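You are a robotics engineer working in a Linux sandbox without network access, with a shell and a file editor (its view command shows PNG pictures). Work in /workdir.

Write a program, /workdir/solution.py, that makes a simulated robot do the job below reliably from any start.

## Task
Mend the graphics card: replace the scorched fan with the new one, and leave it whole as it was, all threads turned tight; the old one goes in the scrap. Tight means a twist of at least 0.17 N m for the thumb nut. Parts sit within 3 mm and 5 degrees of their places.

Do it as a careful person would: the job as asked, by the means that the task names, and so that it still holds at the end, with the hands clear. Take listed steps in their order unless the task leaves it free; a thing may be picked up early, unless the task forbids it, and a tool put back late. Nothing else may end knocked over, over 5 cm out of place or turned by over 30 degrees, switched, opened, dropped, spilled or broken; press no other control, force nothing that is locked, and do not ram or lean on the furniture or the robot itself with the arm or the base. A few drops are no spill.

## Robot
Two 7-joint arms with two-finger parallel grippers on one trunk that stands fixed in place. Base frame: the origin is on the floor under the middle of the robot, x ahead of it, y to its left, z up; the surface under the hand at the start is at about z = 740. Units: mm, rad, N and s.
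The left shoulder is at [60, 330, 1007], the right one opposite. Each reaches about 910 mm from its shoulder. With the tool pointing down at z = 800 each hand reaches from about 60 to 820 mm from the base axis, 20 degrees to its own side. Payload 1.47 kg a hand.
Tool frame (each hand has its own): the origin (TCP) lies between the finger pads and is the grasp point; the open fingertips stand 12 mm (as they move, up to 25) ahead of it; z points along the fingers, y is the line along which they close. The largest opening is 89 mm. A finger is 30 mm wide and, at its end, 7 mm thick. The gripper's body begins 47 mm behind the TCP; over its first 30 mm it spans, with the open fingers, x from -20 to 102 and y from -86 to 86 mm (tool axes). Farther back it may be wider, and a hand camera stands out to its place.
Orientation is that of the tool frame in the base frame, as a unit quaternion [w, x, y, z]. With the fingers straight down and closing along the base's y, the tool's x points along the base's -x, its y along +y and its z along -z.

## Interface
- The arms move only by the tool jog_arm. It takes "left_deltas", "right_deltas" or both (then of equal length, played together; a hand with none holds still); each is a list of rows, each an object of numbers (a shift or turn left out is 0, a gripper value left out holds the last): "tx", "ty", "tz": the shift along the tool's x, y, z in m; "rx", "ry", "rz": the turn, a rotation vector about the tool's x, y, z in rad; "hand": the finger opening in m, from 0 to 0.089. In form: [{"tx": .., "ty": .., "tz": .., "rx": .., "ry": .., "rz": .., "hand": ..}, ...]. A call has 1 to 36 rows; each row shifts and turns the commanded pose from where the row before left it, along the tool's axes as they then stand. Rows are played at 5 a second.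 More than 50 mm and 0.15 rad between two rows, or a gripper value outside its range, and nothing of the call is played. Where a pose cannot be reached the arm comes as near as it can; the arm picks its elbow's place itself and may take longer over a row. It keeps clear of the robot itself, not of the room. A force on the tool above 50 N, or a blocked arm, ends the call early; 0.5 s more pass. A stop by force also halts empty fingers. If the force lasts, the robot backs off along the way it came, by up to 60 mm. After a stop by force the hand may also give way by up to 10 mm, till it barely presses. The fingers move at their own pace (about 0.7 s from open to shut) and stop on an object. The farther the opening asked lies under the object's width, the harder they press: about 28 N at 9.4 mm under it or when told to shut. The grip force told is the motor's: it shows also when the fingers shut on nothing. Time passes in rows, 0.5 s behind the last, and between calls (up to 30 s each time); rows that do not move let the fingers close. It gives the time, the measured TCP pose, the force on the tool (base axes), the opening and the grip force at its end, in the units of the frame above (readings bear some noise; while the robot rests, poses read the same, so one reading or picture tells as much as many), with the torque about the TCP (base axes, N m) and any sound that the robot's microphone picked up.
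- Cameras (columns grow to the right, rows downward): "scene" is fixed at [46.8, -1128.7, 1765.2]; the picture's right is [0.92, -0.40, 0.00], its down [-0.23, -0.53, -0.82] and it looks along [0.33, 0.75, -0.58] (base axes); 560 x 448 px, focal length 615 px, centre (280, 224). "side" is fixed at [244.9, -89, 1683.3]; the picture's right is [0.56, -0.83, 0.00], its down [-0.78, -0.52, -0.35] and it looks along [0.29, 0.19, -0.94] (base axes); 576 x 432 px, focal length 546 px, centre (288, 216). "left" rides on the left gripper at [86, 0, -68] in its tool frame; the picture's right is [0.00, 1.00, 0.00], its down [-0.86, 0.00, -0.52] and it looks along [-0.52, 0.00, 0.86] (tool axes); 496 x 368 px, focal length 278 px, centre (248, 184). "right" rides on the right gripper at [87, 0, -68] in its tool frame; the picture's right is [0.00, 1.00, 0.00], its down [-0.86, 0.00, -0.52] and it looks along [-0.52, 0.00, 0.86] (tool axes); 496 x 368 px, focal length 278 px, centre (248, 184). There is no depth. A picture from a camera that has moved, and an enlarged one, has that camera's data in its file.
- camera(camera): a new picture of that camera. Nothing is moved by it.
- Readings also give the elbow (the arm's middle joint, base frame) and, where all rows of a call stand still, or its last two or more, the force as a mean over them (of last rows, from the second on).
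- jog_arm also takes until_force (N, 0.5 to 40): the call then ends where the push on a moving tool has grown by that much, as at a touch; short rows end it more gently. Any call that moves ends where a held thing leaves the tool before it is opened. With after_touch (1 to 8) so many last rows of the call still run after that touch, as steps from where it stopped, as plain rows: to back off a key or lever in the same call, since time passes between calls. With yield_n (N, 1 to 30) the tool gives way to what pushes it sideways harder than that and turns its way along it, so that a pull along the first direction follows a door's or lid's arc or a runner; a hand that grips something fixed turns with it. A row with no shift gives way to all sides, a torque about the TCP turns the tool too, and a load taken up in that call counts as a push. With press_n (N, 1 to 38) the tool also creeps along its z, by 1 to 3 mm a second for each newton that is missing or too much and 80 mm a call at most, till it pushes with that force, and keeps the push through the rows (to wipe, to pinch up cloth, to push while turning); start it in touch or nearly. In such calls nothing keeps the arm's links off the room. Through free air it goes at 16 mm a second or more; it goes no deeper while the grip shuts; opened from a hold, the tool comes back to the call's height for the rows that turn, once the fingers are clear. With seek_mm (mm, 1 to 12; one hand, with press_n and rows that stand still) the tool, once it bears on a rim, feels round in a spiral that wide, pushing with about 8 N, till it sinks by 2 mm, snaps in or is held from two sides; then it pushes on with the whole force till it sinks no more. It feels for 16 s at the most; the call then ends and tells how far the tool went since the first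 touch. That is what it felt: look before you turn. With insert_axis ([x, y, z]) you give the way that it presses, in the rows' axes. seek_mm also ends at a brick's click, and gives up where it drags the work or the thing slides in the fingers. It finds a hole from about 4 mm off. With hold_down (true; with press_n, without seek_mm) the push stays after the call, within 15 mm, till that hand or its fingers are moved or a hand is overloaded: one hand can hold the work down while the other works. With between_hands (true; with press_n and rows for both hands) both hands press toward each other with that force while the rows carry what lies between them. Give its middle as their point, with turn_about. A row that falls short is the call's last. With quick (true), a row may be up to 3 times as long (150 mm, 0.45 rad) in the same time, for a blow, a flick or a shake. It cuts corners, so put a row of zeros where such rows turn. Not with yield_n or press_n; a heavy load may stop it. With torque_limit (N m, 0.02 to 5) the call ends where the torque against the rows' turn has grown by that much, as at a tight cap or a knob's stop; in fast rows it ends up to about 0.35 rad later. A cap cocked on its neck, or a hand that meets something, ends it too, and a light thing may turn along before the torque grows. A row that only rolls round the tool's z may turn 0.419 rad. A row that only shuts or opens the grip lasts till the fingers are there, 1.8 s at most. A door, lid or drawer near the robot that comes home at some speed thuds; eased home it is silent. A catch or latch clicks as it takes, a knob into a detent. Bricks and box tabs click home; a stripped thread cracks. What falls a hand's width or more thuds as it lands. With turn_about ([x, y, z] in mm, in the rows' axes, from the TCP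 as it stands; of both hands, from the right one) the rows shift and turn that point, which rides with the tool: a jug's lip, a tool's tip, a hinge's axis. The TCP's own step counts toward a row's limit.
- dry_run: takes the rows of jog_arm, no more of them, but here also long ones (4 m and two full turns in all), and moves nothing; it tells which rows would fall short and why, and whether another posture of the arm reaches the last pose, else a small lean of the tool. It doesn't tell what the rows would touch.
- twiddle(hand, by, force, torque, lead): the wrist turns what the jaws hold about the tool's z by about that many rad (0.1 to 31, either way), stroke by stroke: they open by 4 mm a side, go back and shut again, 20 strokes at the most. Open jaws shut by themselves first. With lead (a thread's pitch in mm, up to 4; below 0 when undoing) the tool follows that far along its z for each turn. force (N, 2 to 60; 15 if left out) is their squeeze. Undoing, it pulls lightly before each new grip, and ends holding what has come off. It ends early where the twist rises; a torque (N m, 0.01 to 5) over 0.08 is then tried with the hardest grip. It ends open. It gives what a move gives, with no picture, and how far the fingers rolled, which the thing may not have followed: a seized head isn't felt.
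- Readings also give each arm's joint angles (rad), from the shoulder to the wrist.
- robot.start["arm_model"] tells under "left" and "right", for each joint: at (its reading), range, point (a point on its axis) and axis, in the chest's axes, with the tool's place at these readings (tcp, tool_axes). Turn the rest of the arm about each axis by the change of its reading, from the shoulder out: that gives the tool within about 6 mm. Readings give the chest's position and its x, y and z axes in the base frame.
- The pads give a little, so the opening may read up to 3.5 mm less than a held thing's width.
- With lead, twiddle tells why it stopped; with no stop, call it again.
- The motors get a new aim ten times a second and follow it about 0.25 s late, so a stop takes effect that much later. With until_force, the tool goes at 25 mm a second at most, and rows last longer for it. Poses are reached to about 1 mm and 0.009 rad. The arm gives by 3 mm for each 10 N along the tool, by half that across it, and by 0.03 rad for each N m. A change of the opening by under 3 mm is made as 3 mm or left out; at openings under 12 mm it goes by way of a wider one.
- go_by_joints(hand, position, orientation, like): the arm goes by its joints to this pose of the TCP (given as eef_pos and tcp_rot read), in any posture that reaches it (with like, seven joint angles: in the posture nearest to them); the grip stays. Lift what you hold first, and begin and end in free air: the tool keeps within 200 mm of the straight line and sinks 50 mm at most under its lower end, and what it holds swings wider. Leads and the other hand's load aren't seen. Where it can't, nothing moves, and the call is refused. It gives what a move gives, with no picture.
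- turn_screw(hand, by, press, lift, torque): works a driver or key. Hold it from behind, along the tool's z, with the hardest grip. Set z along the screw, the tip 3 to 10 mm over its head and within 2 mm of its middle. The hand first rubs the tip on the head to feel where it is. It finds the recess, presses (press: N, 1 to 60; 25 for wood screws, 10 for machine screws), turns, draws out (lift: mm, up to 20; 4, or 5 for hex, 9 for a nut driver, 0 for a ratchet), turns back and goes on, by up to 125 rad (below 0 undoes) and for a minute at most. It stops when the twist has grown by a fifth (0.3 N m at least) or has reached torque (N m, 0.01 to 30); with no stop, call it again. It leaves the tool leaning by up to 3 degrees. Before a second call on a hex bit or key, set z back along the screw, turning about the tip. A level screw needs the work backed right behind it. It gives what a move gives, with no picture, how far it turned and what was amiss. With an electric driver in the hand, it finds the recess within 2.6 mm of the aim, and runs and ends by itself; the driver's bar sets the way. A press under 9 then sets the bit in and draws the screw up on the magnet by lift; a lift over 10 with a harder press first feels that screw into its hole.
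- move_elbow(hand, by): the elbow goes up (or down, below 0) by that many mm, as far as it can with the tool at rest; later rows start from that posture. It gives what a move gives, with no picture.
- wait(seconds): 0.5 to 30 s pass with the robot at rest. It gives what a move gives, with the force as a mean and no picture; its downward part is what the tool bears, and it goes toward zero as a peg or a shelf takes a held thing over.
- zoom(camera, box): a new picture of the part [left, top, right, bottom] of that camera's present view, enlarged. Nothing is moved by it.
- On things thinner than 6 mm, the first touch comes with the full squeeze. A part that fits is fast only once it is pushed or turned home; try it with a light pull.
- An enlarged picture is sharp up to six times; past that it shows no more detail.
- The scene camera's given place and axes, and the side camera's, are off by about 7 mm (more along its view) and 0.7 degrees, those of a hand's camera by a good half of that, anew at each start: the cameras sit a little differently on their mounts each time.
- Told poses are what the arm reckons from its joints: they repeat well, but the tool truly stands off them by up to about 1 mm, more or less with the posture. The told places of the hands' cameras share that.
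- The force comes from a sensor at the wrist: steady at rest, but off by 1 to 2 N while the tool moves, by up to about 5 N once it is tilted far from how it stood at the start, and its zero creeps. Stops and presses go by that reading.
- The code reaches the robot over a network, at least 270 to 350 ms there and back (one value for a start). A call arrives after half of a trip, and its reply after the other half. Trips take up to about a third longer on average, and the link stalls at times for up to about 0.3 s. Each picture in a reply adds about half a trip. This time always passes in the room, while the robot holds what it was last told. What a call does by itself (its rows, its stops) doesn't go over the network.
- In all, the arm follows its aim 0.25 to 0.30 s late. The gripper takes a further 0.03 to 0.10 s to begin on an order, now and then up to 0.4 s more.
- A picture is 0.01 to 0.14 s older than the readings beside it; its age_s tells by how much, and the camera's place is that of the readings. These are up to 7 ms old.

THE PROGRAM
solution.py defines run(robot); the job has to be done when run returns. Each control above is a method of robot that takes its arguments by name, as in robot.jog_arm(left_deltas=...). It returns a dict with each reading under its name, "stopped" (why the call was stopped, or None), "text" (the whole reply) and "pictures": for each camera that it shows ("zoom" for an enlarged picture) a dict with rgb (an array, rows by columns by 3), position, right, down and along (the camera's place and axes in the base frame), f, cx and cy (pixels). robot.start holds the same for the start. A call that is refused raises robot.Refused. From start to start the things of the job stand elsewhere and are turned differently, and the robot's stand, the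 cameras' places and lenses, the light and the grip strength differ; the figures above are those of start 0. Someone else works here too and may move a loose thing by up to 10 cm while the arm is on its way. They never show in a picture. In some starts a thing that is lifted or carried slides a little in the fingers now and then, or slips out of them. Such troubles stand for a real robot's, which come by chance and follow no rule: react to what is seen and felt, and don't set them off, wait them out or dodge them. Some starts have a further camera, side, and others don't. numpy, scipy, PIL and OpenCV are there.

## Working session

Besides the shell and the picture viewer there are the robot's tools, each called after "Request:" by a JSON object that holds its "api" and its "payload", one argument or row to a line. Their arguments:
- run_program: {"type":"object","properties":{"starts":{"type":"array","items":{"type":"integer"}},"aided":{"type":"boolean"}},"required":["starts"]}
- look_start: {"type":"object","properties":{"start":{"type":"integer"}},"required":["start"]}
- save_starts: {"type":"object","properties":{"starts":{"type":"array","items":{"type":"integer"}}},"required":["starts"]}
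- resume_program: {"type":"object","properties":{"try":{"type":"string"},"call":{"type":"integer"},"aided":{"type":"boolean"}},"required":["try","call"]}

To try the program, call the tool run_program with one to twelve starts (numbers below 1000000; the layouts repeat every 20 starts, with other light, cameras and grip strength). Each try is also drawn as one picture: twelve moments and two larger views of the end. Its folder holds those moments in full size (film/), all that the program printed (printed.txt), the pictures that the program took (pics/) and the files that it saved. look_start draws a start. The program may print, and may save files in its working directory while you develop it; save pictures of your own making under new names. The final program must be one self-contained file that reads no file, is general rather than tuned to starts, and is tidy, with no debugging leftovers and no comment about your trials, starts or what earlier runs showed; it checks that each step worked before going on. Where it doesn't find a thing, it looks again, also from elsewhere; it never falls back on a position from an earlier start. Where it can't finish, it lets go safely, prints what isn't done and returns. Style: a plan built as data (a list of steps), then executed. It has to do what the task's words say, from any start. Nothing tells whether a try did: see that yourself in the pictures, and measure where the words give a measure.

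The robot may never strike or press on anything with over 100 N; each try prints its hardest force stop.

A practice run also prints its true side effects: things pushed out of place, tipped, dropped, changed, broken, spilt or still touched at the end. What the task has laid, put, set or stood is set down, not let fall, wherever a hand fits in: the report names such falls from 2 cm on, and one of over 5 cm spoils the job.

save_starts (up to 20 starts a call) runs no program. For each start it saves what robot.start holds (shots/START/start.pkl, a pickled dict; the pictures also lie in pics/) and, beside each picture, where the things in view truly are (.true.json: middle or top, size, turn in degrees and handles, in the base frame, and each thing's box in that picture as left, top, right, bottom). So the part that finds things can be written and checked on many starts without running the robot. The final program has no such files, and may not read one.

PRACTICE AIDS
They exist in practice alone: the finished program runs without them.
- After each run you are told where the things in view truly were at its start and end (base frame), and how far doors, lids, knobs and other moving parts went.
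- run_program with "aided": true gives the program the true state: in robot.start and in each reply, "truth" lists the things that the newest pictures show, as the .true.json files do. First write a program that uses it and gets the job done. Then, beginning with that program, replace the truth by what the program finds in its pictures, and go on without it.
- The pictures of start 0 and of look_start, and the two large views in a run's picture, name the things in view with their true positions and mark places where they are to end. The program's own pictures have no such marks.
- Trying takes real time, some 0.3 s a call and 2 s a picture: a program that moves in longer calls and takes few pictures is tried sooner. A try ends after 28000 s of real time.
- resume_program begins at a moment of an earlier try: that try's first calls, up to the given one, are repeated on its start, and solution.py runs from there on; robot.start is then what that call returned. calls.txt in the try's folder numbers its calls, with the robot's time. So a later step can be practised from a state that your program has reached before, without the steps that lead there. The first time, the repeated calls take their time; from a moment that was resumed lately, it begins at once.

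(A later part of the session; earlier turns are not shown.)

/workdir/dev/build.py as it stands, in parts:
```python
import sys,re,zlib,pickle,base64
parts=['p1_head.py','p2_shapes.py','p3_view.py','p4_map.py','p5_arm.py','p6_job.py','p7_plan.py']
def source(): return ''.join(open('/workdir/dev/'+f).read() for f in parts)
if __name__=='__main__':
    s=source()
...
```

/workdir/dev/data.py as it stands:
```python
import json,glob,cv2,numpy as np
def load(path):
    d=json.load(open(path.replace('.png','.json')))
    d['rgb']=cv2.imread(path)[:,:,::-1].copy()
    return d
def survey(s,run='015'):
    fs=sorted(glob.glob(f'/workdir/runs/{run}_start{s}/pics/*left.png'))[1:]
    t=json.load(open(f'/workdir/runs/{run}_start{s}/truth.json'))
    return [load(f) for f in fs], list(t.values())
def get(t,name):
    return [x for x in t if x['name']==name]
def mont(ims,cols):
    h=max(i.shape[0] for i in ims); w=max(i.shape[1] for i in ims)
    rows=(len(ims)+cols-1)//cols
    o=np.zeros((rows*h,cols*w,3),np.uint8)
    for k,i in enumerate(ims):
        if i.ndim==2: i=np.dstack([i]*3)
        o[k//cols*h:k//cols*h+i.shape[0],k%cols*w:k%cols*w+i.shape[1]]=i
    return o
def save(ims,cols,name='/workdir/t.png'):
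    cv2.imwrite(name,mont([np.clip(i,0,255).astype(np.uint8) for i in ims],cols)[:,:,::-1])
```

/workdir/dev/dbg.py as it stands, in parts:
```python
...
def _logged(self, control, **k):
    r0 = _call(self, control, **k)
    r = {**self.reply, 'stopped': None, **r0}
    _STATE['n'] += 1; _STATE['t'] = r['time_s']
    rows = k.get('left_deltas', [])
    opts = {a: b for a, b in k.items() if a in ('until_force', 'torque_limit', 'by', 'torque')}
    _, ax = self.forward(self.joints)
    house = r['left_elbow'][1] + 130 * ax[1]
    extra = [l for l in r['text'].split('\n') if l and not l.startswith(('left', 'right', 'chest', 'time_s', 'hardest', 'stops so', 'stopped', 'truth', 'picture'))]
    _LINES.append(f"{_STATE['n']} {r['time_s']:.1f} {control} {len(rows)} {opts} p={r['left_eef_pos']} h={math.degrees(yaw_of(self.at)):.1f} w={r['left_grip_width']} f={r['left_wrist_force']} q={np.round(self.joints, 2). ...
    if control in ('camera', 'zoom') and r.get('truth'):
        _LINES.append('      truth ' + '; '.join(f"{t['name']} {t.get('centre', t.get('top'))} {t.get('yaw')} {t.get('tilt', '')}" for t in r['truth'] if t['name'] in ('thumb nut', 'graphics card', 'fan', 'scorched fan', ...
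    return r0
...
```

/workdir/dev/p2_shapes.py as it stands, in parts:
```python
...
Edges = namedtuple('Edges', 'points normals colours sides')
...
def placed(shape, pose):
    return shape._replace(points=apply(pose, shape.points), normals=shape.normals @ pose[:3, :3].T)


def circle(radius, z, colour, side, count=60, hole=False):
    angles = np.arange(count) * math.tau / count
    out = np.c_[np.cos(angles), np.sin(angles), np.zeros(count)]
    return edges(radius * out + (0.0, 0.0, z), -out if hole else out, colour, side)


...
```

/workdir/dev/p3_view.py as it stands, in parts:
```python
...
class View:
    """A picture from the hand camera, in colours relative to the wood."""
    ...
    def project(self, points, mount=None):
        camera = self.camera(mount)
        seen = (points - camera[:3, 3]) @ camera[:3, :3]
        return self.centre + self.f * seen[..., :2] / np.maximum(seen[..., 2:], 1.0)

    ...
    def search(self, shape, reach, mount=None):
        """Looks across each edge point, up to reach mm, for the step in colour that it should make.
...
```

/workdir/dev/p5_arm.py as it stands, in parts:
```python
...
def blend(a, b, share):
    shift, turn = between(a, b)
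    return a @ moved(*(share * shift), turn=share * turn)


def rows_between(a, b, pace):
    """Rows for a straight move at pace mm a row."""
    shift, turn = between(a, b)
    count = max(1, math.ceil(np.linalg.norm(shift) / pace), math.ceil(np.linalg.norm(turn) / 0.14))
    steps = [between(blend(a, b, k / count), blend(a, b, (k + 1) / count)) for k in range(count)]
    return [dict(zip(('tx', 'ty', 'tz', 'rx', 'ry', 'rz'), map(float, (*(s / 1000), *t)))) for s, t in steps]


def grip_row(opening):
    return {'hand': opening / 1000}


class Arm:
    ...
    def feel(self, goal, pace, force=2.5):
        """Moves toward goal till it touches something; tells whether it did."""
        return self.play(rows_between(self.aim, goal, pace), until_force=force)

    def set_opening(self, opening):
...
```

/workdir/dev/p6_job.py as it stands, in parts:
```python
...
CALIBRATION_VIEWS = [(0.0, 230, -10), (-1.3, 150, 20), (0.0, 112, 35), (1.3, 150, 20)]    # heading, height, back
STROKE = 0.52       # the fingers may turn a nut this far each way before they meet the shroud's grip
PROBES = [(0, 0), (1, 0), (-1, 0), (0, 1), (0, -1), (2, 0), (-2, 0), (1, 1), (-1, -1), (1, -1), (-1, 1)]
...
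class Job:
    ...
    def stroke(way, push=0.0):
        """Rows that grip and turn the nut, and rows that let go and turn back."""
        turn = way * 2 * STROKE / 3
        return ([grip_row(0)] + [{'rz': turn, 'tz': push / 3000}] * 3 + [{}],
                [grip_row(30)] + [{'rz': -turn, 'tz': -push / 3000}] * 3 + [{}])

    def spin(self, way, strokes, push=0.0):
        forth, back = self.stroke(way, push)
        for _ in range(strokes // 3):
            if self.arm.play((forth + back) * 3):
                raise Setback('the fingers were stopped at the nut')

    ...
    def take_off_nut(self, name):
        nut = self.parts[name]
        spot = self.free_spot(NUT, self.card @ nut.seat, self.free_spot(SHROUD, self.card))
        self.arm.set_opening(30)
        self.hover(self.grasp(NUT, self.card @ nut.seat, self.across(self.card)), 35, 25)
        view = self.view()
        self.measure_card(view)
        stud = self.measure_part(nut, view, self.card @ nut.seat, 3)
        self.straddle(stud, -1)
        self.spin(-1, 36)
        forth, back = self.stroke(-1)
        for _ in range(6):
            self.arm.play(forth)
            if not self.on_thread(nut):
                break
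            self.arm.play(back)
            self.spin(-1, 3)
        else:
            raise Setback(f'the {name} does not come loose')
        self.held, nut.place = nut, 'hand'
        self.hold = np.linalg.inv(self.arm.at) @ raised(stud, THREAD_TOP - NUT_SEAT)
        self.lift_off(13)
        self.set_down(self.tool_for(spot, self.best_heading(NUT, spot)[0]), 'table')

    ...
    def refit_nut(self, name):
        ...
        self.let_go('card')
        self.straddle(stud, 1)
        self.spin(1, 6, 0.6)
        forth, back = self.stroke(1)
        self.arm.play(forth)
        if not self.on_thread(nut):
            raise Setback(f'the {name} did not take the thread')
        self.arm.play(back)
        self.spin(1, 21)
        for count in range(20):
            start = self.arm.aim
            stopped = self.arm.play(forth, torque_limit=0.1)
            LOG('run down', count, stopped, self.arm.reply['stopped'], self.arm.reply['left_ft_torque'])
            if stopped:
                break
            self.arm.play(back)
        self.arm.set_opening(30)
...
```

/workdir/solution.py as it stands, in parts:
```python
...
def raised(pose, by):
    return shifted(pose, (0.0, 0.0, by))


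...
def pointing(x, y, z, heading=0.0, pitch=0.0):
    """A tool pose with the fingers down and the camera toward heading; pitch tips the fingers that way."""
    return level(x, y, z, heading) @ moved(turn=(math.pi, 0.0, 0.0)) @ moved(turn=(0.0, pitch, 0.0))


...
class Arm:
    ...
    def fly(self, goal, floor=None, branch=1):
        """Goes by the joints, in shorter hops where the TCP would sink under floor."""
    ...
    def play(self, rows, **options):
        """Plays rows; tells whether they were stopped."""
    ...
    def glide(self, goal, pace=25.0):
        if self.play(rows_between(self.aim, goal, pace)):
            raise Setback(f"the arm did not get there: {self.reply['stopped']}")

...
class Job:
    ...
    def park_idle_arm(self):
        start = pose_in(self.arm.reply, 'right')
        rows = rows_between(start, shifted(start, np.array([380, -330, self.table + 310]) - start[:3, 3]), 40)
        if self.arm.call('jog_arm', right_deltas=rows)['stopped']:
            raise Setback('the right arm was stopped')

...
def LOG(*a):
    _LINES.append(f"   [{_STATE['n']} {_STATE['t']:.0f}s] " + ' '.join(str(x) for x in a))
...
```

Request:
{"api": "run_program", "payload": {
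  "starts": [0],
  "aided": true
}}

```text
start 0: the program ran to its end; ended at 59 s after 30 calls; force stops 0; side effects: gpu shroud is still touched; picture: runs/017_start0/film.png
truly, at the start (base frame, mm): graphics card middle [506.0, 137.0, 769.0], turned -100.0 degrees; fan shroud middle [508.0, 136.0, 784.0], turned -100.0 degrees; fan middle [545.0, 372.0, 750.0], turned 153.0 degrees; fan middle [499.0, 89.0, 778.0], turned -100.0 degrees; thumb nut middle [466.0, 143.0, 794.0], turned -100.0 degrees; thumb nut middle [549.0, 128.0, 794.0], turned -100.0 degrees; scorched fan middle [516.0, 182.0, 778.0], turned -100.0 degrees; scrap top [550.0, -98.0, 744.0], turned 108.0 degrees; scrap tray middle [550.0, -98.0, 750.0], turned -72.0 degrees; key switch middle [520.0, -215.0, 748.0], turned -90.0 degrees; key switch middle [570.0, -215.0, 748.0], turned -90.0 degrees; key switch middle [470.0, -215.0, 748.0], turned -90.0 degrees; gold knob middle [625.0, -240.0, 748.0], turned -90.0 degrees; key switch middle [520.0, -265.0, 748.0], turned -90.0 degrees; key switch middle [570.0, -265.0, 748.0], turned -90.0 degrees; key switch middle [470.0, -265.0, 748.0], turned -90.0 degrees
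truly, at the end (base frame, mm): graphics card middle [506.0, 137.0, 769.0], turned -100.0 degrees; fan shroud middle [508.0, 135.0, 784.0], turned -100.0 degrees; fan middle [545.0, 372.0, 750.0], turned 153.0 degrees; fan middle [500.0, 89.0, 778.0], turned -100.0 degrees; thumb nut middle [466.0, 143.0, 794.0], turned -100.0 degrees; thumb nut middle [549.0, 128.0, 794.0], turned -100.0 degrees; scorched fan middle [516.0, 182.0, 778.0], turned -100.0 degrees; scrap top [550.0, -98.0, 744.0], turned 108.0 degrees; scrap tray middle [550.0, -98.0, 750.0], turned -72.0 degrees; keypad circuit board middle [380.0, -315.0, 763.0], turned -90.0 degrees; key switch middle [470.0, -265.0, 748.0], turned -90.0 degrees; switch plate middle [380.0, -485.0, 756.0], turned -90.0 degrees; key switch middle [470.0, -215.0, 748.0], turned -90.0 degrees; key switch middle [520.0, -265.0, 748.0], turned -90.0 degrees; macro pad case middle [523.0, -400.0, 750.0], turned -90.0 degrees; plate rest middle [380.0, -485.0, 747.0], turned -90.0 degrees
Not done: take off the near thumb nut - the fingers met something on the way to the nut
```

```bash
cd /workdir && cut -c1-260 runs/017_start0/log.txt
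```

```text
   [0 0s] STEP move the idle arm out of the way
1 2.5 jog_arm 0 {} p=[380.9, 262.9, 1072.0] h=-179.9 w=88.9 f=[-0.3, -0.2, 0.1] q=[0.31, -0.52, -0.08, 2.22, -0.04, 1.44, -2.89] house=490  
   [1 2s] STEP find the card
2 4.4 jog_arm 2 {} p=[380.8, 262.8, 1072.1] h=-179.9 w=0.0 f=[-0.1, -0.1, -0.2] q=[0.31, -0.52, -0.08, 2.22, -0.04, 1.44, -2.89] house=490  
3 8.5 go_by_joints 0 {} p=[519.6, 259.9, 1059.8] h=-0.0 w=0.0 f=[-0.4, 0.3, 0.2] q=[-0.78, -0.61, 0.81, 2.33, 0.59, 0.81, -0.27] house=323  
4 8.5 camera 0 {} p=[519.6, 259.9, 1059.8] h=-0.0 w=0.0 f=[-0.4, 0.3, 0.2] q=[-0.78, -0.61, 0.81, 2.33, 0.59, 0.81, -0.27] house=323  
      truth graphics card [506.0, 137.0, 769.0] -100.0 0; fan shroud [508.0, 136.0, 784.0] -100.0 0; fan [545.0, 372.0, 750.0] 153.0 0; fan [499.0, 89.0, 778.0] -100.0 0; thumb nut [466.0, 143.0, 794.0] -100.0 0; thumb nut [549.0, 128.0, 794.0] -100.0 0; scorc
5 13.7 go_by_joints 0 {} p=[490.3, -10.3, 1060.6] h=-0.1 w=0.0 f=[-0.3, 0.0, -0.3] q=[2.32, 0.49, -1.75, 1.97, 0.25, 0.86, 0.53] house=298  
6 13.7 camera 0 {} p=[490.3, -10.3, 1060.6] h=-0.1 w=0.0 f=[-0.3, 0.0, -0.3] q=[2.32, 0.49, -1.75, 1.97, 0.25, 0.86, 0.53] house=298  
      truth graphics card [506.0, 137.0, 769.0] -100.0 0; fan shroud [508.0, 136.0, 784.0] -100.0 0; fan [545.0, 372.0, 750.0] 153.0 0; fan [499.0, 89.0, 778.0] -100.0 0; thumb nut [466.0, 143.0, 794.0] -100.0 0; thumb nut [549.0, 128.0, 794.0] -100.0 0; scorc
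   [6 14s] STEP find where the hand camera sits
7 17.0 go_by_joints 0 {} p=[517.5, 134.6, 970.2] h=-17.2 w=0.0 f=[-0.3, 0.1, 0.1] q=[1.67, 0.43, -1.45, 1.91, 0.46, 1.21, -0.24] house=313  
8 17.0 camera 0 {} p=[517.5, 134.6, 970.2] h=-17.2 w=0.0 f=[-0.3, 0.1, 0.1] q=[1.67, 0.43, -1.45, 1.91, 0.46, 1.21, -0.24] house=313  
      truth graphics card [506.0, 137.0, 769.0] -100.0 0; fan shroud [508.0, 136.0, 784.0] -100.0 0; fan [545.0, 372.0, 750.0] 153.0 0; fan [499.0, 89.0, 778.0] -100.0 0; thumb nut [466.0, 143.0, 794.0] -100.0 0; thumb nut [549.0, 128.0, 794.0] -100.0 0; scorc
9 20.2 go_by_joints 0 {} p=[508.8, 157.9, 890.0] h=-91.6 w=0.0 f=[0.0, 0.0, 0.2] q=[1.57, 0.42, -1.3, 2.1, 0.49, 0.99, -1.59] house=314  
10 20.2 camera 0 {} p=[508.8, 157.9, 890.0] h=-91.6 w=0.0 f=[0.0, 0.0, 0.2] q=[1.57, 0.42, -1.3, 2.1, 0.49, 0.99, -1.59] house=314  
      truth graphics card [506.0, 137.0, 769.0] -100.0 0; fan shroud [508.0, 136.0, 784.0] -100.0 0; fan [545.0, 372.0, 750.0] 153.0 0; fan [499.0, 89.0, 778.0] -100.0 0; thumb nut [466.0, 143.0, 794.0] -100.0 0; thumb nut [549.0, 128.0, 794.0] -100.0 0; scorc
11 23.3 go_by_joints 0 {} p=[474.3, 148.6, 852.2] h=-17.1 w=0.0 f=[-0.1, 0.0, 0.2] q=[1.7, 0.44, -1.35, 2.24, 0.57, 0.88, -0.3] house=299  
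12 23.3 camera 0 {} p=[474.3, 148.6, 852.2] h=-17.1 w=0.0 f=[-0.1, 0.0, 0.2] q=[1.7, 0.44, -1.35, 2.24, 0.57, 0.88, -0.3] house=299  
      truth graphics card [506.0, 137.0, 769.0] -100.0 0; fan shroud [508.0, 136.0, 784.0] -100.0 0; fan [545.0, 372.0, 750.0] 153.0 0; fan [499.0, 89.0, 778.0] -100.0 0; thumb nut [466.0, 143.0, 794.0] -100.0 0; thumb nut [549.0, 128.0, 794.0] -100.0 0; scorc
13 26.5 go_by_joints 0 {} p=[497.5, 121.1, 890.3] h=57.4 w=0.0 f=[-0.6, 0.0, -0.2] q=[1.65, 0.46, -1.31, 2.08, 0.53, 1.0, 1.06] house=295  
14 26.5 camera 0 {} p=[497.5, 121.1, 890.3] h=57.4 w=0.0 f=[-0.6, 0.0, -0.2] q=[1.65, 0.46, -1.31, 2.08, 0.53, 1.0, 1.06] house=295  
      truth graphics card [506.0, 137.0, 769.0] -100.0 0; fan shroud [508.0, 136.0, 784.0] -100.0 0; fan [545.0, 372.0, 750.0] 153.0 0; fan [499.0, 89.0, 778.0] -100.0 0; thumb nut [466.0, 143.0, 794.0] -100.0 0; thumb nut [549.0, 128.0, 794.0] -100.0 0; scorc
   [14 26s] calib [-0.31  3.16  2.25  1.27  1.01 -0.83] [507.53 135.56 740.  ] 0.76
15 30.3 go_by_joints 0 {} p=[507.4, 135.4, 841.4] h=-9.8 w=0.0 f=[-0.3, 0.3, -0.3] q=[1.44, 0.48, -1.1, 2.11, 0.56, 0.88, -0.16] house=290  
16 31.6 jog_arm 2 {} p=[507.3, 135.3, 841.5] h=-9.8 w=0.0 f=[-0.2, -0.1, -0.3] q=[1.44, 0.48, -1.1, 2.11, 0.56, 0.88, -0.16] house=290  
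17 35.9 jog_arm 27 {'until_force': 2.5} p=[507.4, 135.6, 826.4] h=-9.8 w=0.0 f=[0.2, 0.0, 0.5] q=[1.41, 0.5, -1.06, 2.12, 0.59, 0.85, -0.18] house=283 stopped in row 17 (left hand): the force on the tool changed by as much as was asked; the commanded pose now 
   [17 36s] touch -0.1 [0.2, 0.0, 0.5]
   [17 36s] calib [-0.31  3.1   2.34  1.27  1.01 -0.81] [507.53 135.56 739.9 ] 0.76
   [17 36s] STEP find the new fan, the scrap tray and free table
18 37.4 jog_arm 2 {} p=[507.3, 135.5, 826.4] h=-9.8 w=0.0 f=[0.1, 0.0, 0.2] q=[1.41, 0.5, -1.06, 2.12, 0.59, 0.85, -0.18] house=283  
19 38.7 jog_arm 2 {} p=[507.0, 135.7, 836.1] h=-9.8 w=0.0 f=[-0.3, 0.0, -0.6] q=[1.43, 0.48, -1.08, 2.12, 0.56, 0.87, -0.16] house=289  
20 41.2 go_by_joints 0 {} p=[519.9, 260.3, 1060.5] h=-0.2 w=0.0 f=[-0.1, 0.1, 0.1] q=[2.26, 0.67, -2.26, 2.31, 0.67, 0.85, -0.33] house=297  
21 41.2 camera 0 {} p=[519.9, 260.3, 1060.5] h=-0.2 w=0.0 f=[-0.1, 0.1, 0.1] q=[2.26, 0.67, -2.26, 2.31, 0.67, 0.85, -0.33] house=297  
      truth graphics card [506.0, 137.0, 769.0] -100.0 0; fan shroud [508.0, 136.0, 784.0] -100.0 0; fan [545.0, 372.0, 750.0] 153.0 0; fan [499.0, 89.0, 778.0] -100.0 0; thumb nut [466.0, 143.0, 794.0] -100.0 0; thumb nut [549.0, 128.0, 794.0] -100.0 0; scorc
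22 44.6 go_by_joints 0 {} p=[490.2, -9.2, 1060.1] h=0.2 w=0.0 f=[-0.2, 0.3, -0.1] q=[2.33, 0.49, -1.76, 1.97, 0.25, 0.85, 0.53] house=300  
23 44.6 camera 0 {} p=[490.2, -9.2, 1060.1] h=0.2 w=0.0 f=[-0.2, 0.3, -0.1] q=[2.33, 0.49, -1.76, 1.97, 0.25, 0.85, 0.53] house=300  
      truth graphics card [506.0, 137.0, 769.0] -100.0 0; fan shroud [508.0, 136.0, 784.0] -100.0 0; fan [545.0, 372.0, 750.0] 153.0 0; fan [499.0, 89.0, 778.0] -100.0 0; thumb nut [466.0, 143.0, 794.0] -100.0 0; thumb nut [549.0, 128.0, 794.0] -100.0 0; scorc
24 47.0 go_by_joints 0 {} p=[620.5, 141.0, 1060.0] h=-0.2 w=0.0 f=[-0.3, -0.3, 0.0] q=[1.74, 0.45, -1.56, 1.88, 0.44, 0.8, 0.06] house=310  
25 47.0 camera 0 {} p=[620.5, 141.0, 1060.0] h=-0.2 w=0.0 f=[-0.3, -0.3, 0.0] q=[1.74, 0.45, -1.56, 1.88, 0.44, 0.8, 0.06] house=310  
      truth graphics card [506.0, 137.0, 769.0] -100.0 0; fan shroud [508.0, 136.0, 784.0] -100.0 0; fan [545.0, 372.0, 750.0] 153.0 0; fan [499.0, 89.0, 778.0] -100.0 0; thumb nut [466.0, 143.0, 794.0] -100.0 0; thumb nut [549.0, 128.0, 794.0] -100.0 0; scorc
   [25 47s] STEP take off the near thumb nut
26 51.7 jog_arm 2 {} p=[620.1, 140.4, 1060.2] h=-0.1 w=30.1 f=[-0.1, 0.1, 0.3] q=[1.75, 0.45, -1.56, 1.89, 0.44, 0.78, 0.06] house=311  
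27 54.2 go_by_joints 0 {} p=[442.7, 146.5, 851.6] h=-9.8 w=30.1 f=[-0.1, 0.1, 0.2] q=[1.93, 0.44, -1.52, 2.35, 0.6, 0.87, -0.17] house=299  
28 54.2 camera 0 {} p=[442.7, 146.5, 851.6] h=-9.8 w=30.1 f=[-0.1, 0.1, 0.2] q=[1.93, 0.44, -1.52, 2.35, 0.6, 0.87, -0.17] house=299  
      truth graphics card [506.0, 137.0, 769.0] -100.0 0; fan shroud [508.0, 136.0, 784.0] -100.0 0; fan [545.0, 372.0, 750.0] 153.0 0; fan [499.0, 89.0, 778.0] -100.0 0; thumb nut [466.0, 143.0, 794.0] -100.0 0; thumb nut [549.0, 128.0, 794.0] -100.0 0; scorc
   [28 54s] measure card [507.62 135.42 739.9 ] -99.91 d [-0.38 -0.58  0.  ] 0.89 73
   [28 54s] measure near nut [466.33 142.67 785.9 ] -99.91 d [ 0.08  0.02 -0.  ] 1.0 33
29 56.4 jog_arm 4 {} p=[467.5, 142.1, 839.3] h=-39.8 w=30.1 f=[0.3, 0.1, -0.1] q=[1.65, 0.38, -1.24, 2.27, 0.5, 0.81, -0.63] house=314  
30 58.4 jog_arm 5 {'until_force': 4} p=[467.2, 142.5, 826.3] h=-39.7 w=30.1 f=[-0.3, 0.4, 0.5] q=[1.6, 0.4, -1.19, 2.28, 0.54, 0.78, -0.65] house=307 stopped in row 5 (left hand): the force on the tool changed by as much as was asked; the commanded pose now li
```

```bash
cd /workdir/dev && grep "^30 " ../runs/017_start0/log.txt | cut -c160-700; cat > exp.py <<'E'
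import sys
from build import source
s=source()+'\ndef LOG(*a): pass\n'+open(sys.argv[1]).read()
open('/workdir/solution.py','w').write(s); compile(s,'x','exec')
E
cat > e1.py <<'E'
def run(robot):
    j=Job(robot); a=j.arm; j.park_idle_arm()
    a.fly(pointing(520,260,1060,0,.5),branch=-1); a.fly(pointing(490,-10,1060,0,.5))
    out=[]
    def e(): 
        return '%5.1f %5.1f %5.1f|'%tuple(a.at[:3,3]-a.aim[:3,3])
    for p in [(442,147),(600,200),(480,300),(700,100),(400,200),(560,60),(442,147),(650,250)]:
        s=str(p); g=pointing(*p,900,-.17)
        a.fly(g); s+=e()
        a.play([{}]*3); s+=e()
        g=pointing(p[0]+25,p[1]-4,888,-.69); a.glide(g,12); s+=e()
        a.play([{}]*3); s+=e()
        a.glide(raised(g,-20),4); s+=e()
        a.glide(raised(g,-30),1); s+=e()
        a.glide(raised(g,-20),1); s+=e()
        a.glide(raised(g,-30),1); s+=e()
        print(s)
E
python3 exp.py e1.py
```

```text
n row 5 (left hand): the force on the tool changed by as much as was asked; the commanded pose now lies on the row's line, as far along as the tool got 
```

Request:
{"api": "run_program", "payload": {
  "starts": [0],
  "aided": true
}}

```text
start 0: the program ran to its end; ended at 155 s after 67 calls; force stops 0; side effects: none; picture: runs/018_start0/film.png
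truly, at the start (base frame, mm): graphics card middle [506.0, 137.0, 769.0], turned -100.0 degrees; fan shroud middle [508.0, 136.0, 784.0], turned -100.0 degrees; fan middle [545.0, 372.0, 750.0], turned 153.0 degrees; fan middle [499.0, 89.0, 778.0], turned -100.0 degrees; thumb nut middle [466.0, 143.0, 794.0], turned -100.0 degrees; thumb nut middle [549.0, 128.0, 794.0], turned -100.0 degrees; scorched fan middle [516.0, 182.0, 778.0], turned -100.0 degrees; scrap top [550.0, -98.0, 744.0], turned 108.0 degrees; scrap tray middle [550.0, -98.0, 750.0], turned -72.0 degrees; key switch middle [520.0, -215.0, 748.0], turned -90.0 degrees; key switch middle [570.0, -215.0, 748.0], turned -90.0 degrees; key switch middle [470.0, -215.0, 748.0], turned -90.0 degrees; gold knob middle [625.0, -240.0, 748.0], turned -90.0 degrees; key switch middle [520.0, -265.0, 748.0], turned -90.0 degrees; key switch middle [570.0, -265.0, 748.0], turned -90.0 degrees; key switch middle [470.0, -265.0, 748.0], turned -90.0 degrees
truly, at the end (base frame, mm): graphics card middle [506.0, 137.0, 769.0], turned -100.0 degrees; fan shroud middle [508.0, 136.0, 784.0], turned -100.0 degrees; fan middle [545.0, 372.0, 750.0], turned 153.0 degrees; fan middle [499.0, 89.0, 778.0], turned -100.0 degrees; thumb nut middle [466.0, 143.0, 794.0], turned -100.0 degrees; thumb nut middle [549.0, 128.0, 794.0], turned -100.0 degrees; scorched fan middle [516.0, 182.0, 778.0], turned -100.0 degrees; scrap top [550.0, -98.0, 744.0], turned 108.0 degrees; leaflet middle [817.0, 93.0, 873.0], turned -86.0 degrees; keypad circuit board middle [380.0, -315.0, 763.0], turned -90.0 degrees; key switch middle [470.0, -265.0, 748.0], turned -90.0 degrees; switch plate middle [380.0, -485.0, 756.0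], turned -90.0 degrees; key switch middle [470.0, -215.0, 748.0], turned -90.0 degrees; key switch middle [520.0, -265.0, 748.0], turned -90.0 degrees; macro pad case middle [523.0, -400.0, 750.0], turned -90.0 degrees; plate rest middle [380.0, -485.0, 747.0], turned -90.0 degrees
(442, 147) -0.5   0.4  -0.4| -0.3   0.4  -0.4| -0.1  -0.1   0.8|  0.3  -0.1   0.5| -0.6  -1.2   0.3|  0.0   0.2   0.5| -0.0   0.2   0.4| -0.2  -0.1   0.5|
(600, 200)  0.5   0.1   0.1|  0.2   0.0   0.2|  0.1   0.0   0.6| -0.2   0.2   0.4| -0.5  -0.2   0.2| -0.1   0.0  -0.1| -0.3  -0.2   0.4| -0.0  -0.1  -0.8|
(480, 300)  0.1  -0.1  -0.5| -0.1   0.3   0.5|  0.1  -0.4   0.0|  0.3  -0.2   0.1|  0.3   0.2   0.4|  0.3  -0.2   0.3| -0.0   0.3  -0.1|  0.3   0.0   0.3|
(700, 100)  0.1  -0.1  -0.6|  0.0  -0.2  -0.1|  0.2   0.1   0.3|  0.0   0.2   0.0| -0.1   0.2   0.0| -0.1  -0.3   0.2| -0.1   0.1  -0.1| -0.0   0.0   0.2|
(400, 200) -0.2   0.1   0.5| -0.4  -0.3   0.3| -0.3   0.1   0.2| -0.3   0.2   0.2|  0.3  -0.5   0.3| -0.1   0.2  -0.1| -0.0  -0.3   0.8| -0.1  -0.1  -0.3|
(560, 60) -0.3  -0.4  -0.4| -0.2  -0.1   0.1| -0.1   0.2  -0.3| -0.2  -0.2  -0.2| -0.5   0.2  -0.6|  0.1  -0.1  -0.2| -0.4   0.3   0.0| -0.0   0.1  -0.1|
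(442, 147) -0.6   0.2  -0.1| -0.3   0.0   0.1| -0.2  -0.2   0.1| -0.2  -0.0   0.1|  0.2   0.1   0.0|  0.0   0.1   0.0|  0.1   0.1  -0.1| -0.1   0.3   0.4|
(650, 250)  0.0   0.0   0.1|  0.0  -0.1   0.0|  0.2  -0.2   0.4|  0.0  -0.1   0.5|  0.2  -0.3   0.2| -0.5   0.0   0.4| -0.3  -0.2  -0.7| -0.0   0.0   0.0|
```

```bash
cd /workdir/dev && python3 - <<'E'
s=open('p5_arm.py').read()
s=s.replace('''        return self.play(rows_between(self.aim, goal, pace), until_force=force)
''','''        start = self.aim
        touched = self.play(rows_between(start, goal, pace), until_force=force)
        if touched:
            way = goal[:3, 3] - start[:3, 3]
            self.aim = blend(start, goal, float((self.at[:3, 3] - start[:3, 3]) @ way / (way @ way)))
        return touched
''')
open('p5_arm.py','w').write(s)
s=open('p6_job.py').read()
s=s.replace('STROKE = 0.52 ','STROKE = 0.415')
s=s.replace('''        turn = way * 2 * STROKE / 3
        return ([grip_row(0)] + [{'rz': turn, 'tz': push / 3000}] * 3 + [{}],
                [grip_row(30)] + [{'rz': -turn, 'tz': -push / 3000}] * 3 + [{}])
''','''        down, up = ([{'tz': push / 1000}], [{'tz': -push / 1000}]) if push else ([], [])
        return ([grip_row(0)] + down + [{'rz': way * STROKE}] * 2 + [{}],
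                [grip_row(30)] + up + [{'rz': -way * STROKE}] * 2 + [{}])
''')
s=s.replace('''        for _ in range(strokes // 3):
            if self.arm.play((forth + back) * 3):
''','''        at_once = 36 // len(forth + back)
        for done in range(0, strokes, at_once):
            if self.arm.play((forth + back) * min(at_once, strokes - done)):
''')
s=s.replace('self.spin(-1, 36)','self.spin(-1, 40)').replace('for _ in range(6):\n            self.arm.play(forth)','for _ in range(10):\n            self.arm.play(forth)').replace('self.spin(-1, 3)','self.spin(-1, 1)')
s=s.replace('self.spin(1, 21)','self.spin(1, 28)')
open('p6_job.py','w').write(s)
s=open('dbg.py').read()
s=s.replace('''q={np.round(self.joints, 2).tolist()} house''','''house''').replace("{r['stopped'] or ''}","{(r['stopped'] or '')[:90]}")
s=s.replace('''f"{t['name']} {t.get('centre', t.get('top'))} {t.get('yaw')} {t.get('tilt', '')}"''','''f"{t['name'].split()[-1][:4] if t['name'][:4]!='scor' else 'old'} {' '.join('%.0f'%v for v in t.get('centre', t.get('top')))} y{t.get('yaw'):.0f} t{t.get('tilt', '')}"''')
open('dbg.py','w').write(s)
E
python3 build.py
```

```text
built 1104 lines
```

Request:
{"api": "run_program", "payload": {
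  "starts": [0],
  "aided": true
}}

```text
start 0: the program ran to its end; ended at 467 s after 164 calls; force stops 0; side effects: gpu fan0 is still touched; picture: runs/019_start0/film.png
truly, at the start (base frame, mm): graphics card middle [506.0, 137.0, 769.0], turned -100.0 degrees; fan shroud middle [508.0, 136.0, 784.0], turned -100.0 degrees; fan middle [545.0, 372.0, 750.0], turned 153.0 degrees; fan middle [499.0, 89.0, 778.0], turned -100.0 degrees; thumb nut middle [466.0, 143.0, 794.0], turned -100.0 degrees; thumb nut middle [549.0, 128.0, 794.0], turned -100.0 degrees; scorched fan middle [516.0, 182.0, 778.0], turned -100.0 degrees; scrap top [550.0, -98.0, 744.0], turned 108.0 degrees; scrap tray middle [550.0, -98.0, 750.0], turned -72.0 degrees; key switch middle [520.0, -215.0, 748.0], turned -90.0 degrees; key switch middle [570.0, -215.0, 748.0], turned -90.0 degrees; key switch middle [470.0, -215.0, 748.0], turned -90.0 degrees; gold knob middle [625.0, -240.0, 748.0], turned -90.0 degrees; key switch middle [520.0, -265.0, 748.0], turned -90.0 degrees; key switch middle [570.0, -265.0, 748.0], turned -90.0 degrees; key switch middle [470.0, -265.0, 748.0], turned -90.0 degrees
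truly, at the end (base frame, mm): graphics card middle [503.0, 140.0, 769.0], turned -98.0 degrees; fan shroud middle [633.0, 100.0, 758.0], turned -101.0 degrees; fan middle [468.0, 195.0, 818.0], turned 131.0 degrees; fan middle [498.0, 93.0, 778.0], turned -99.0 degrees; thumb nut middle [399.0, 157.0, 748.0], turned -88.0 degrees; thumb nut middle [567.0, 285.0, 748.0], turned -66.0 degrees; scorched fan middle [551.0, -98.0, 754.0], turned -123.0 degrees; scrap top [550.0, -98.0, 744.0], turned 108.0 degrees; keypad circuit board middle [380.0, -315.0, 763.0], turned -90.0 degrees; scrap tray middle [550.0, -98.0, 750.0], turned -72.0 degrees; key switch middle [470.0, -265.0, 748.0], turned -90.0 degrees; switch plate middle [380.0, -485.0, 756.0], turned -90.0 degrees; key switch middle [470.0, -215.0, 748.0], turned -90.0 degrees; key switch middle [520.0, -265.0, 748.0], turned -90.0 degrees; macro pad case middle [523.0, -400.0, 750.0], turned -90.0 degrees; plate rest middle [380.0, -485.0, 747.0], turned -90.0 degrees
Not done: fit the new fan - the new fan is not where it was
```

```bash
cd /workdir; sed -n '/STEP take off the near/,$p' runs/019_start0/log.txt | grep -v "^[0-9]" | cut -c1-230; grep -c . runs/019_start0/log.txt; grep -o "house=[0-9]*" runs/019_start0/log.txt | sort | tail -5 | tr '\n' ' '
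cd dev; cat > dd.py <<'E'
import sys,zlib,pickle,importlib.util
from data import *
from build import source
LOG=lambda *a: None
exec(source())
np.set_printoptions(precision=2,suppress=True,linewidth=200)
def dump(run):
    d=pickle.loads(zlib.decompress(open(f'/workdir/runs/{run}/dump.bin','rb').read()))
    V={}
    for v in d['views']:
        p=dict(v['picture'],rgb=cv2.imdecode(v['picture']['rgb'],1))
        V[v['n']]=View(p,v['tool'],v['opening'],v['wood'],v['mount']); V[v['n']].opening=v['opening']
    return V,d['fits'],d['states']
def draw(v,items,sc=1,reach=2.5,box=None):
    im=cv2.resize(v.rgb*np.float32([140,120,90]),None,fx=sc,fy=sc,interpolation=cv2.INTER_CUBIC)
    m=cv2.resize(v.clear,(im.shape[1],im.shape[0]),interpolation=cv2.INTER_NEAREST)
    im[m==0]+=np.float32([0,0,25])
    for shape,pose in items:
        s=placed(Edges(*shape),pose); seen,hit,px,n=v.search(s,reach)
        for p,q,a,h in zip(v.project(s.points),px,seen,hit):
            if a: cv2.circle(im,tuple(np.int32(np.round((p+.5)*sc-.5))),1,(0,255,0),-1)
            if h: cv2.circle(im,tuple(np.int32(np.round((q+.5)*sc-.5))),1 if sc>1 else 0,(255,0,255),-1)
    if box:
        c=(v.project(placed(Edges(*items[0][0]),items[0][1]).points.mean(0))*sc).astype(int)
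        im=np.pad(im,((box,box),(box,box),(0,0)))
        c=np.clip(c,0,[im.shape[1]-2*box,im.shape[0]-2*box])
        im=im[c[1]:c[1]+2*box,c[0]:c[0]+2*box]
    return np.ascontiguousarray(im)
if __name__=='__main__':
    # dd.py run cols scale n n n ...
    V,F,S=dump(sys.argv[1]); sc=float(sys.argv[3])
    ns=[int(x) for x in sys.argv[4:]] or sorted(V)
    if ns[0]<0: ns=sorted(V)[ns[0]:]
    ims=[]
    for n in ns:
        im=draw(V[n],[(f['shape'],f['result'][0]) for f in F if f['n']==[n]],sc)
        cv2.putText(im,str(n),(4,16),0,.6,(255,255,0),2); ims.append(im)
    save(ims,int(sys.argv[2])); print('states',{n:s[0] for n,s in S.items()})
E
python3 dd.py 019_start0 3 1.3 -6
```

```text
   [25 46s] STEP take off the near thumb nut
      truth card 506 137 769 y-100 t0; shro 508 136 784 y-100 t0; fan 545 372 750 y153 t0; fan 499 89 778 y-100 t0; nut 466 143 794 y-100 t0; nut 549 128 794 y-100 t0; old 516 182 778 y-100 t0; tray 550 -98 750 y-72 t0
   [28 53s] measure card [507.33 135.59 740.  ] -99.77 d [-0.67 -0.41  0.  ] 0.9 72
   [28 53s] measure near nut [466.01 142.74 786.  ] -99.77 d [ 0.08  0.02 -0.  ] 1.0 33
   [43 164s] pull 6.28 22.0 [-0.51 -0.04 -2.  ]
   [49 175s] pull 4.65 22.4 [-0.51  0.26 -1.7 ]
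   [55 186s] pull 3.14 22.4 [-0.41  0.76 -1.8 ]
   [61 197s] pull 4.55 22.4 [-0.31  0.46 -1.4 ]
   [67 208s] pull 0.29 22.4 [-0.31  0.46  0.1 ]
   [73 220s] set down near nut True -0.1
   [74 222s] STEP take off the far thumb nut
      truth card 504 139 769 y-98 t0; shro 506 137 784 y-97 t0; fan 545 372 750 y153 t0; fan 500 92 778 y-98 t0; nut 399 157 748 y-88 t0; nut 548 132 794 y-97 t0; old 512 185 778 y-99 t0; tray 550 -98 750 y-72 t0
   [78 228s] measure card [505.49 137.17 740.  ] -96.53 d [-1.84  1.58  0.  ] 0.95 97
   [78 228s] measure far nut [547.02 132.38 786.  ] -96.53 d [-0.19 -0.01 -0.  ] 0.82 27
   [93 337s] pull 5.42 22.4 [-0.72  0.22 -2.  ]
   [99 348s] pull 5.03 22.4 [-0.22  0.42 -2.  ]
   [105 359s] pull 2.84 22.4 [-0.42  0.42 -1.8 ]
   [111 371s] pull 4.91 22.4 [ 0.18  0.52 -1.9 ]
   [117 382s] pull -0.08 22.4 [ 0.18  0.52 -0.8 ]
   [123 394s] set down far nut True -0.3
   [124 395s] STEP take off the shroud
      truth card 503 140 769 y-98 t0; shro 505 138 784 y-98 t0; fan 545 372 750 y153 t0; fan 498 93 778 y-99 t0; nut 399 157 748 y-88 t0; nut 567 285 748 y-66 t0; old 512 186 778 y-99 t0; tray 550 -98 750 y-72 t0
   [128 401s] measure card [504.39 138.19 740.  ] -97.66 d [-1.1   1.02  0.  ] 0.97 109
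   [131 407s] hold shroud [-0.28  0.14 47.29] 12.9
   [136 420s] set down shroud True -0.1
   [137 421s] STEP put the scorched fan in the scrap
      truth card 503 140 769 y-98 t0; shro 633 100 758 y-101 t0; fan 545 372 750 y153 t0; fan 498 93 778 y-99 t0; nut 399 157 748 y-88 t0; nut 567 285 748 y-66 t0; old 512 186 778 y-99 t0; tray 550 -98 750 y-72 t0
   [141 427s] measure card [504.13 138.94 740.01] -98.56 d [-0.26  0.75  0.  ] 0.8 167
   [145 434s] hold old fan [ 0.07 -0.05 36.3 ] 32.9
      truth card 503 140 769 y-98 t0; shro 633 100 758 y-101 t0; fan 545 372 750 y153 t0; fan 498 93 778 y-99 t0; nut 399 157 748 y-88 t0; nut 567 285 748 y-66 t0; old 510 -69 819 y-123 t0; tray 550 -98 750 y-72 t0
   [149 439s] tray not seen
   [149 439s] tray [0. 0. 0.]
   [152 447s] set down old fan True -0.1
   [153 449s] STEP fit the new fan
      truth card 503 140 769 y-98 t0; shro 633 100 758 y-101 t0; fan 545 372 750 y153 t0; fan 498 93 778 y-99 t0; nut 399 157 748 y-88 t0; nut 567 285 748 y-66 t0; old 551 -98 754 y-123 t0
   [157 455s] measure new fan [544.62 372.19 740.  ] -0.0 d [ 0.62  0.19 -0.  ] 0.93 140
      truth card 503 140 769 y-98 t0; shro 633 100 758 y-101 t0; fan 545 372 750 y153 t0; fan 498 93 778 y-99 t0; nut 399 157 748 y-88 t0; nut 567 285 748 y-66 t0; old 551 -98 754 y-123 t0
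   [161 461s] measure new fan [544.09 371.91 740.  ] -0.0 d [-0.53 -0.28  0.  ] 0.8 71
   [161 461s] hold new fan [-0.08 -0.2  36.  ] 32.9
      truth card 503 140 769 y-98 t0; shro 633 100 758 y-101 t0; fan 467 195 818 y131 t0; fan 498 93 778 y-99 t0; nut 399 157 748 y-88 t0; nut 567 285 748 y-66 t0; old 551 -98 754 y-123 t0; tray 550 -98 750 y-72 t0
   [164 466s] measure new fan [469.64 194.52 807.4 ] -22.37 d [ 3.35 -0.39  0.  ] 0.29 26
221
house=334 house=341 house=341 house=490 house=490 states {0: 0, 1: 1, 6: 2, 17: 3, 25: 4, 74: 5, 124: 6, 137: 7, 153: 8}
```

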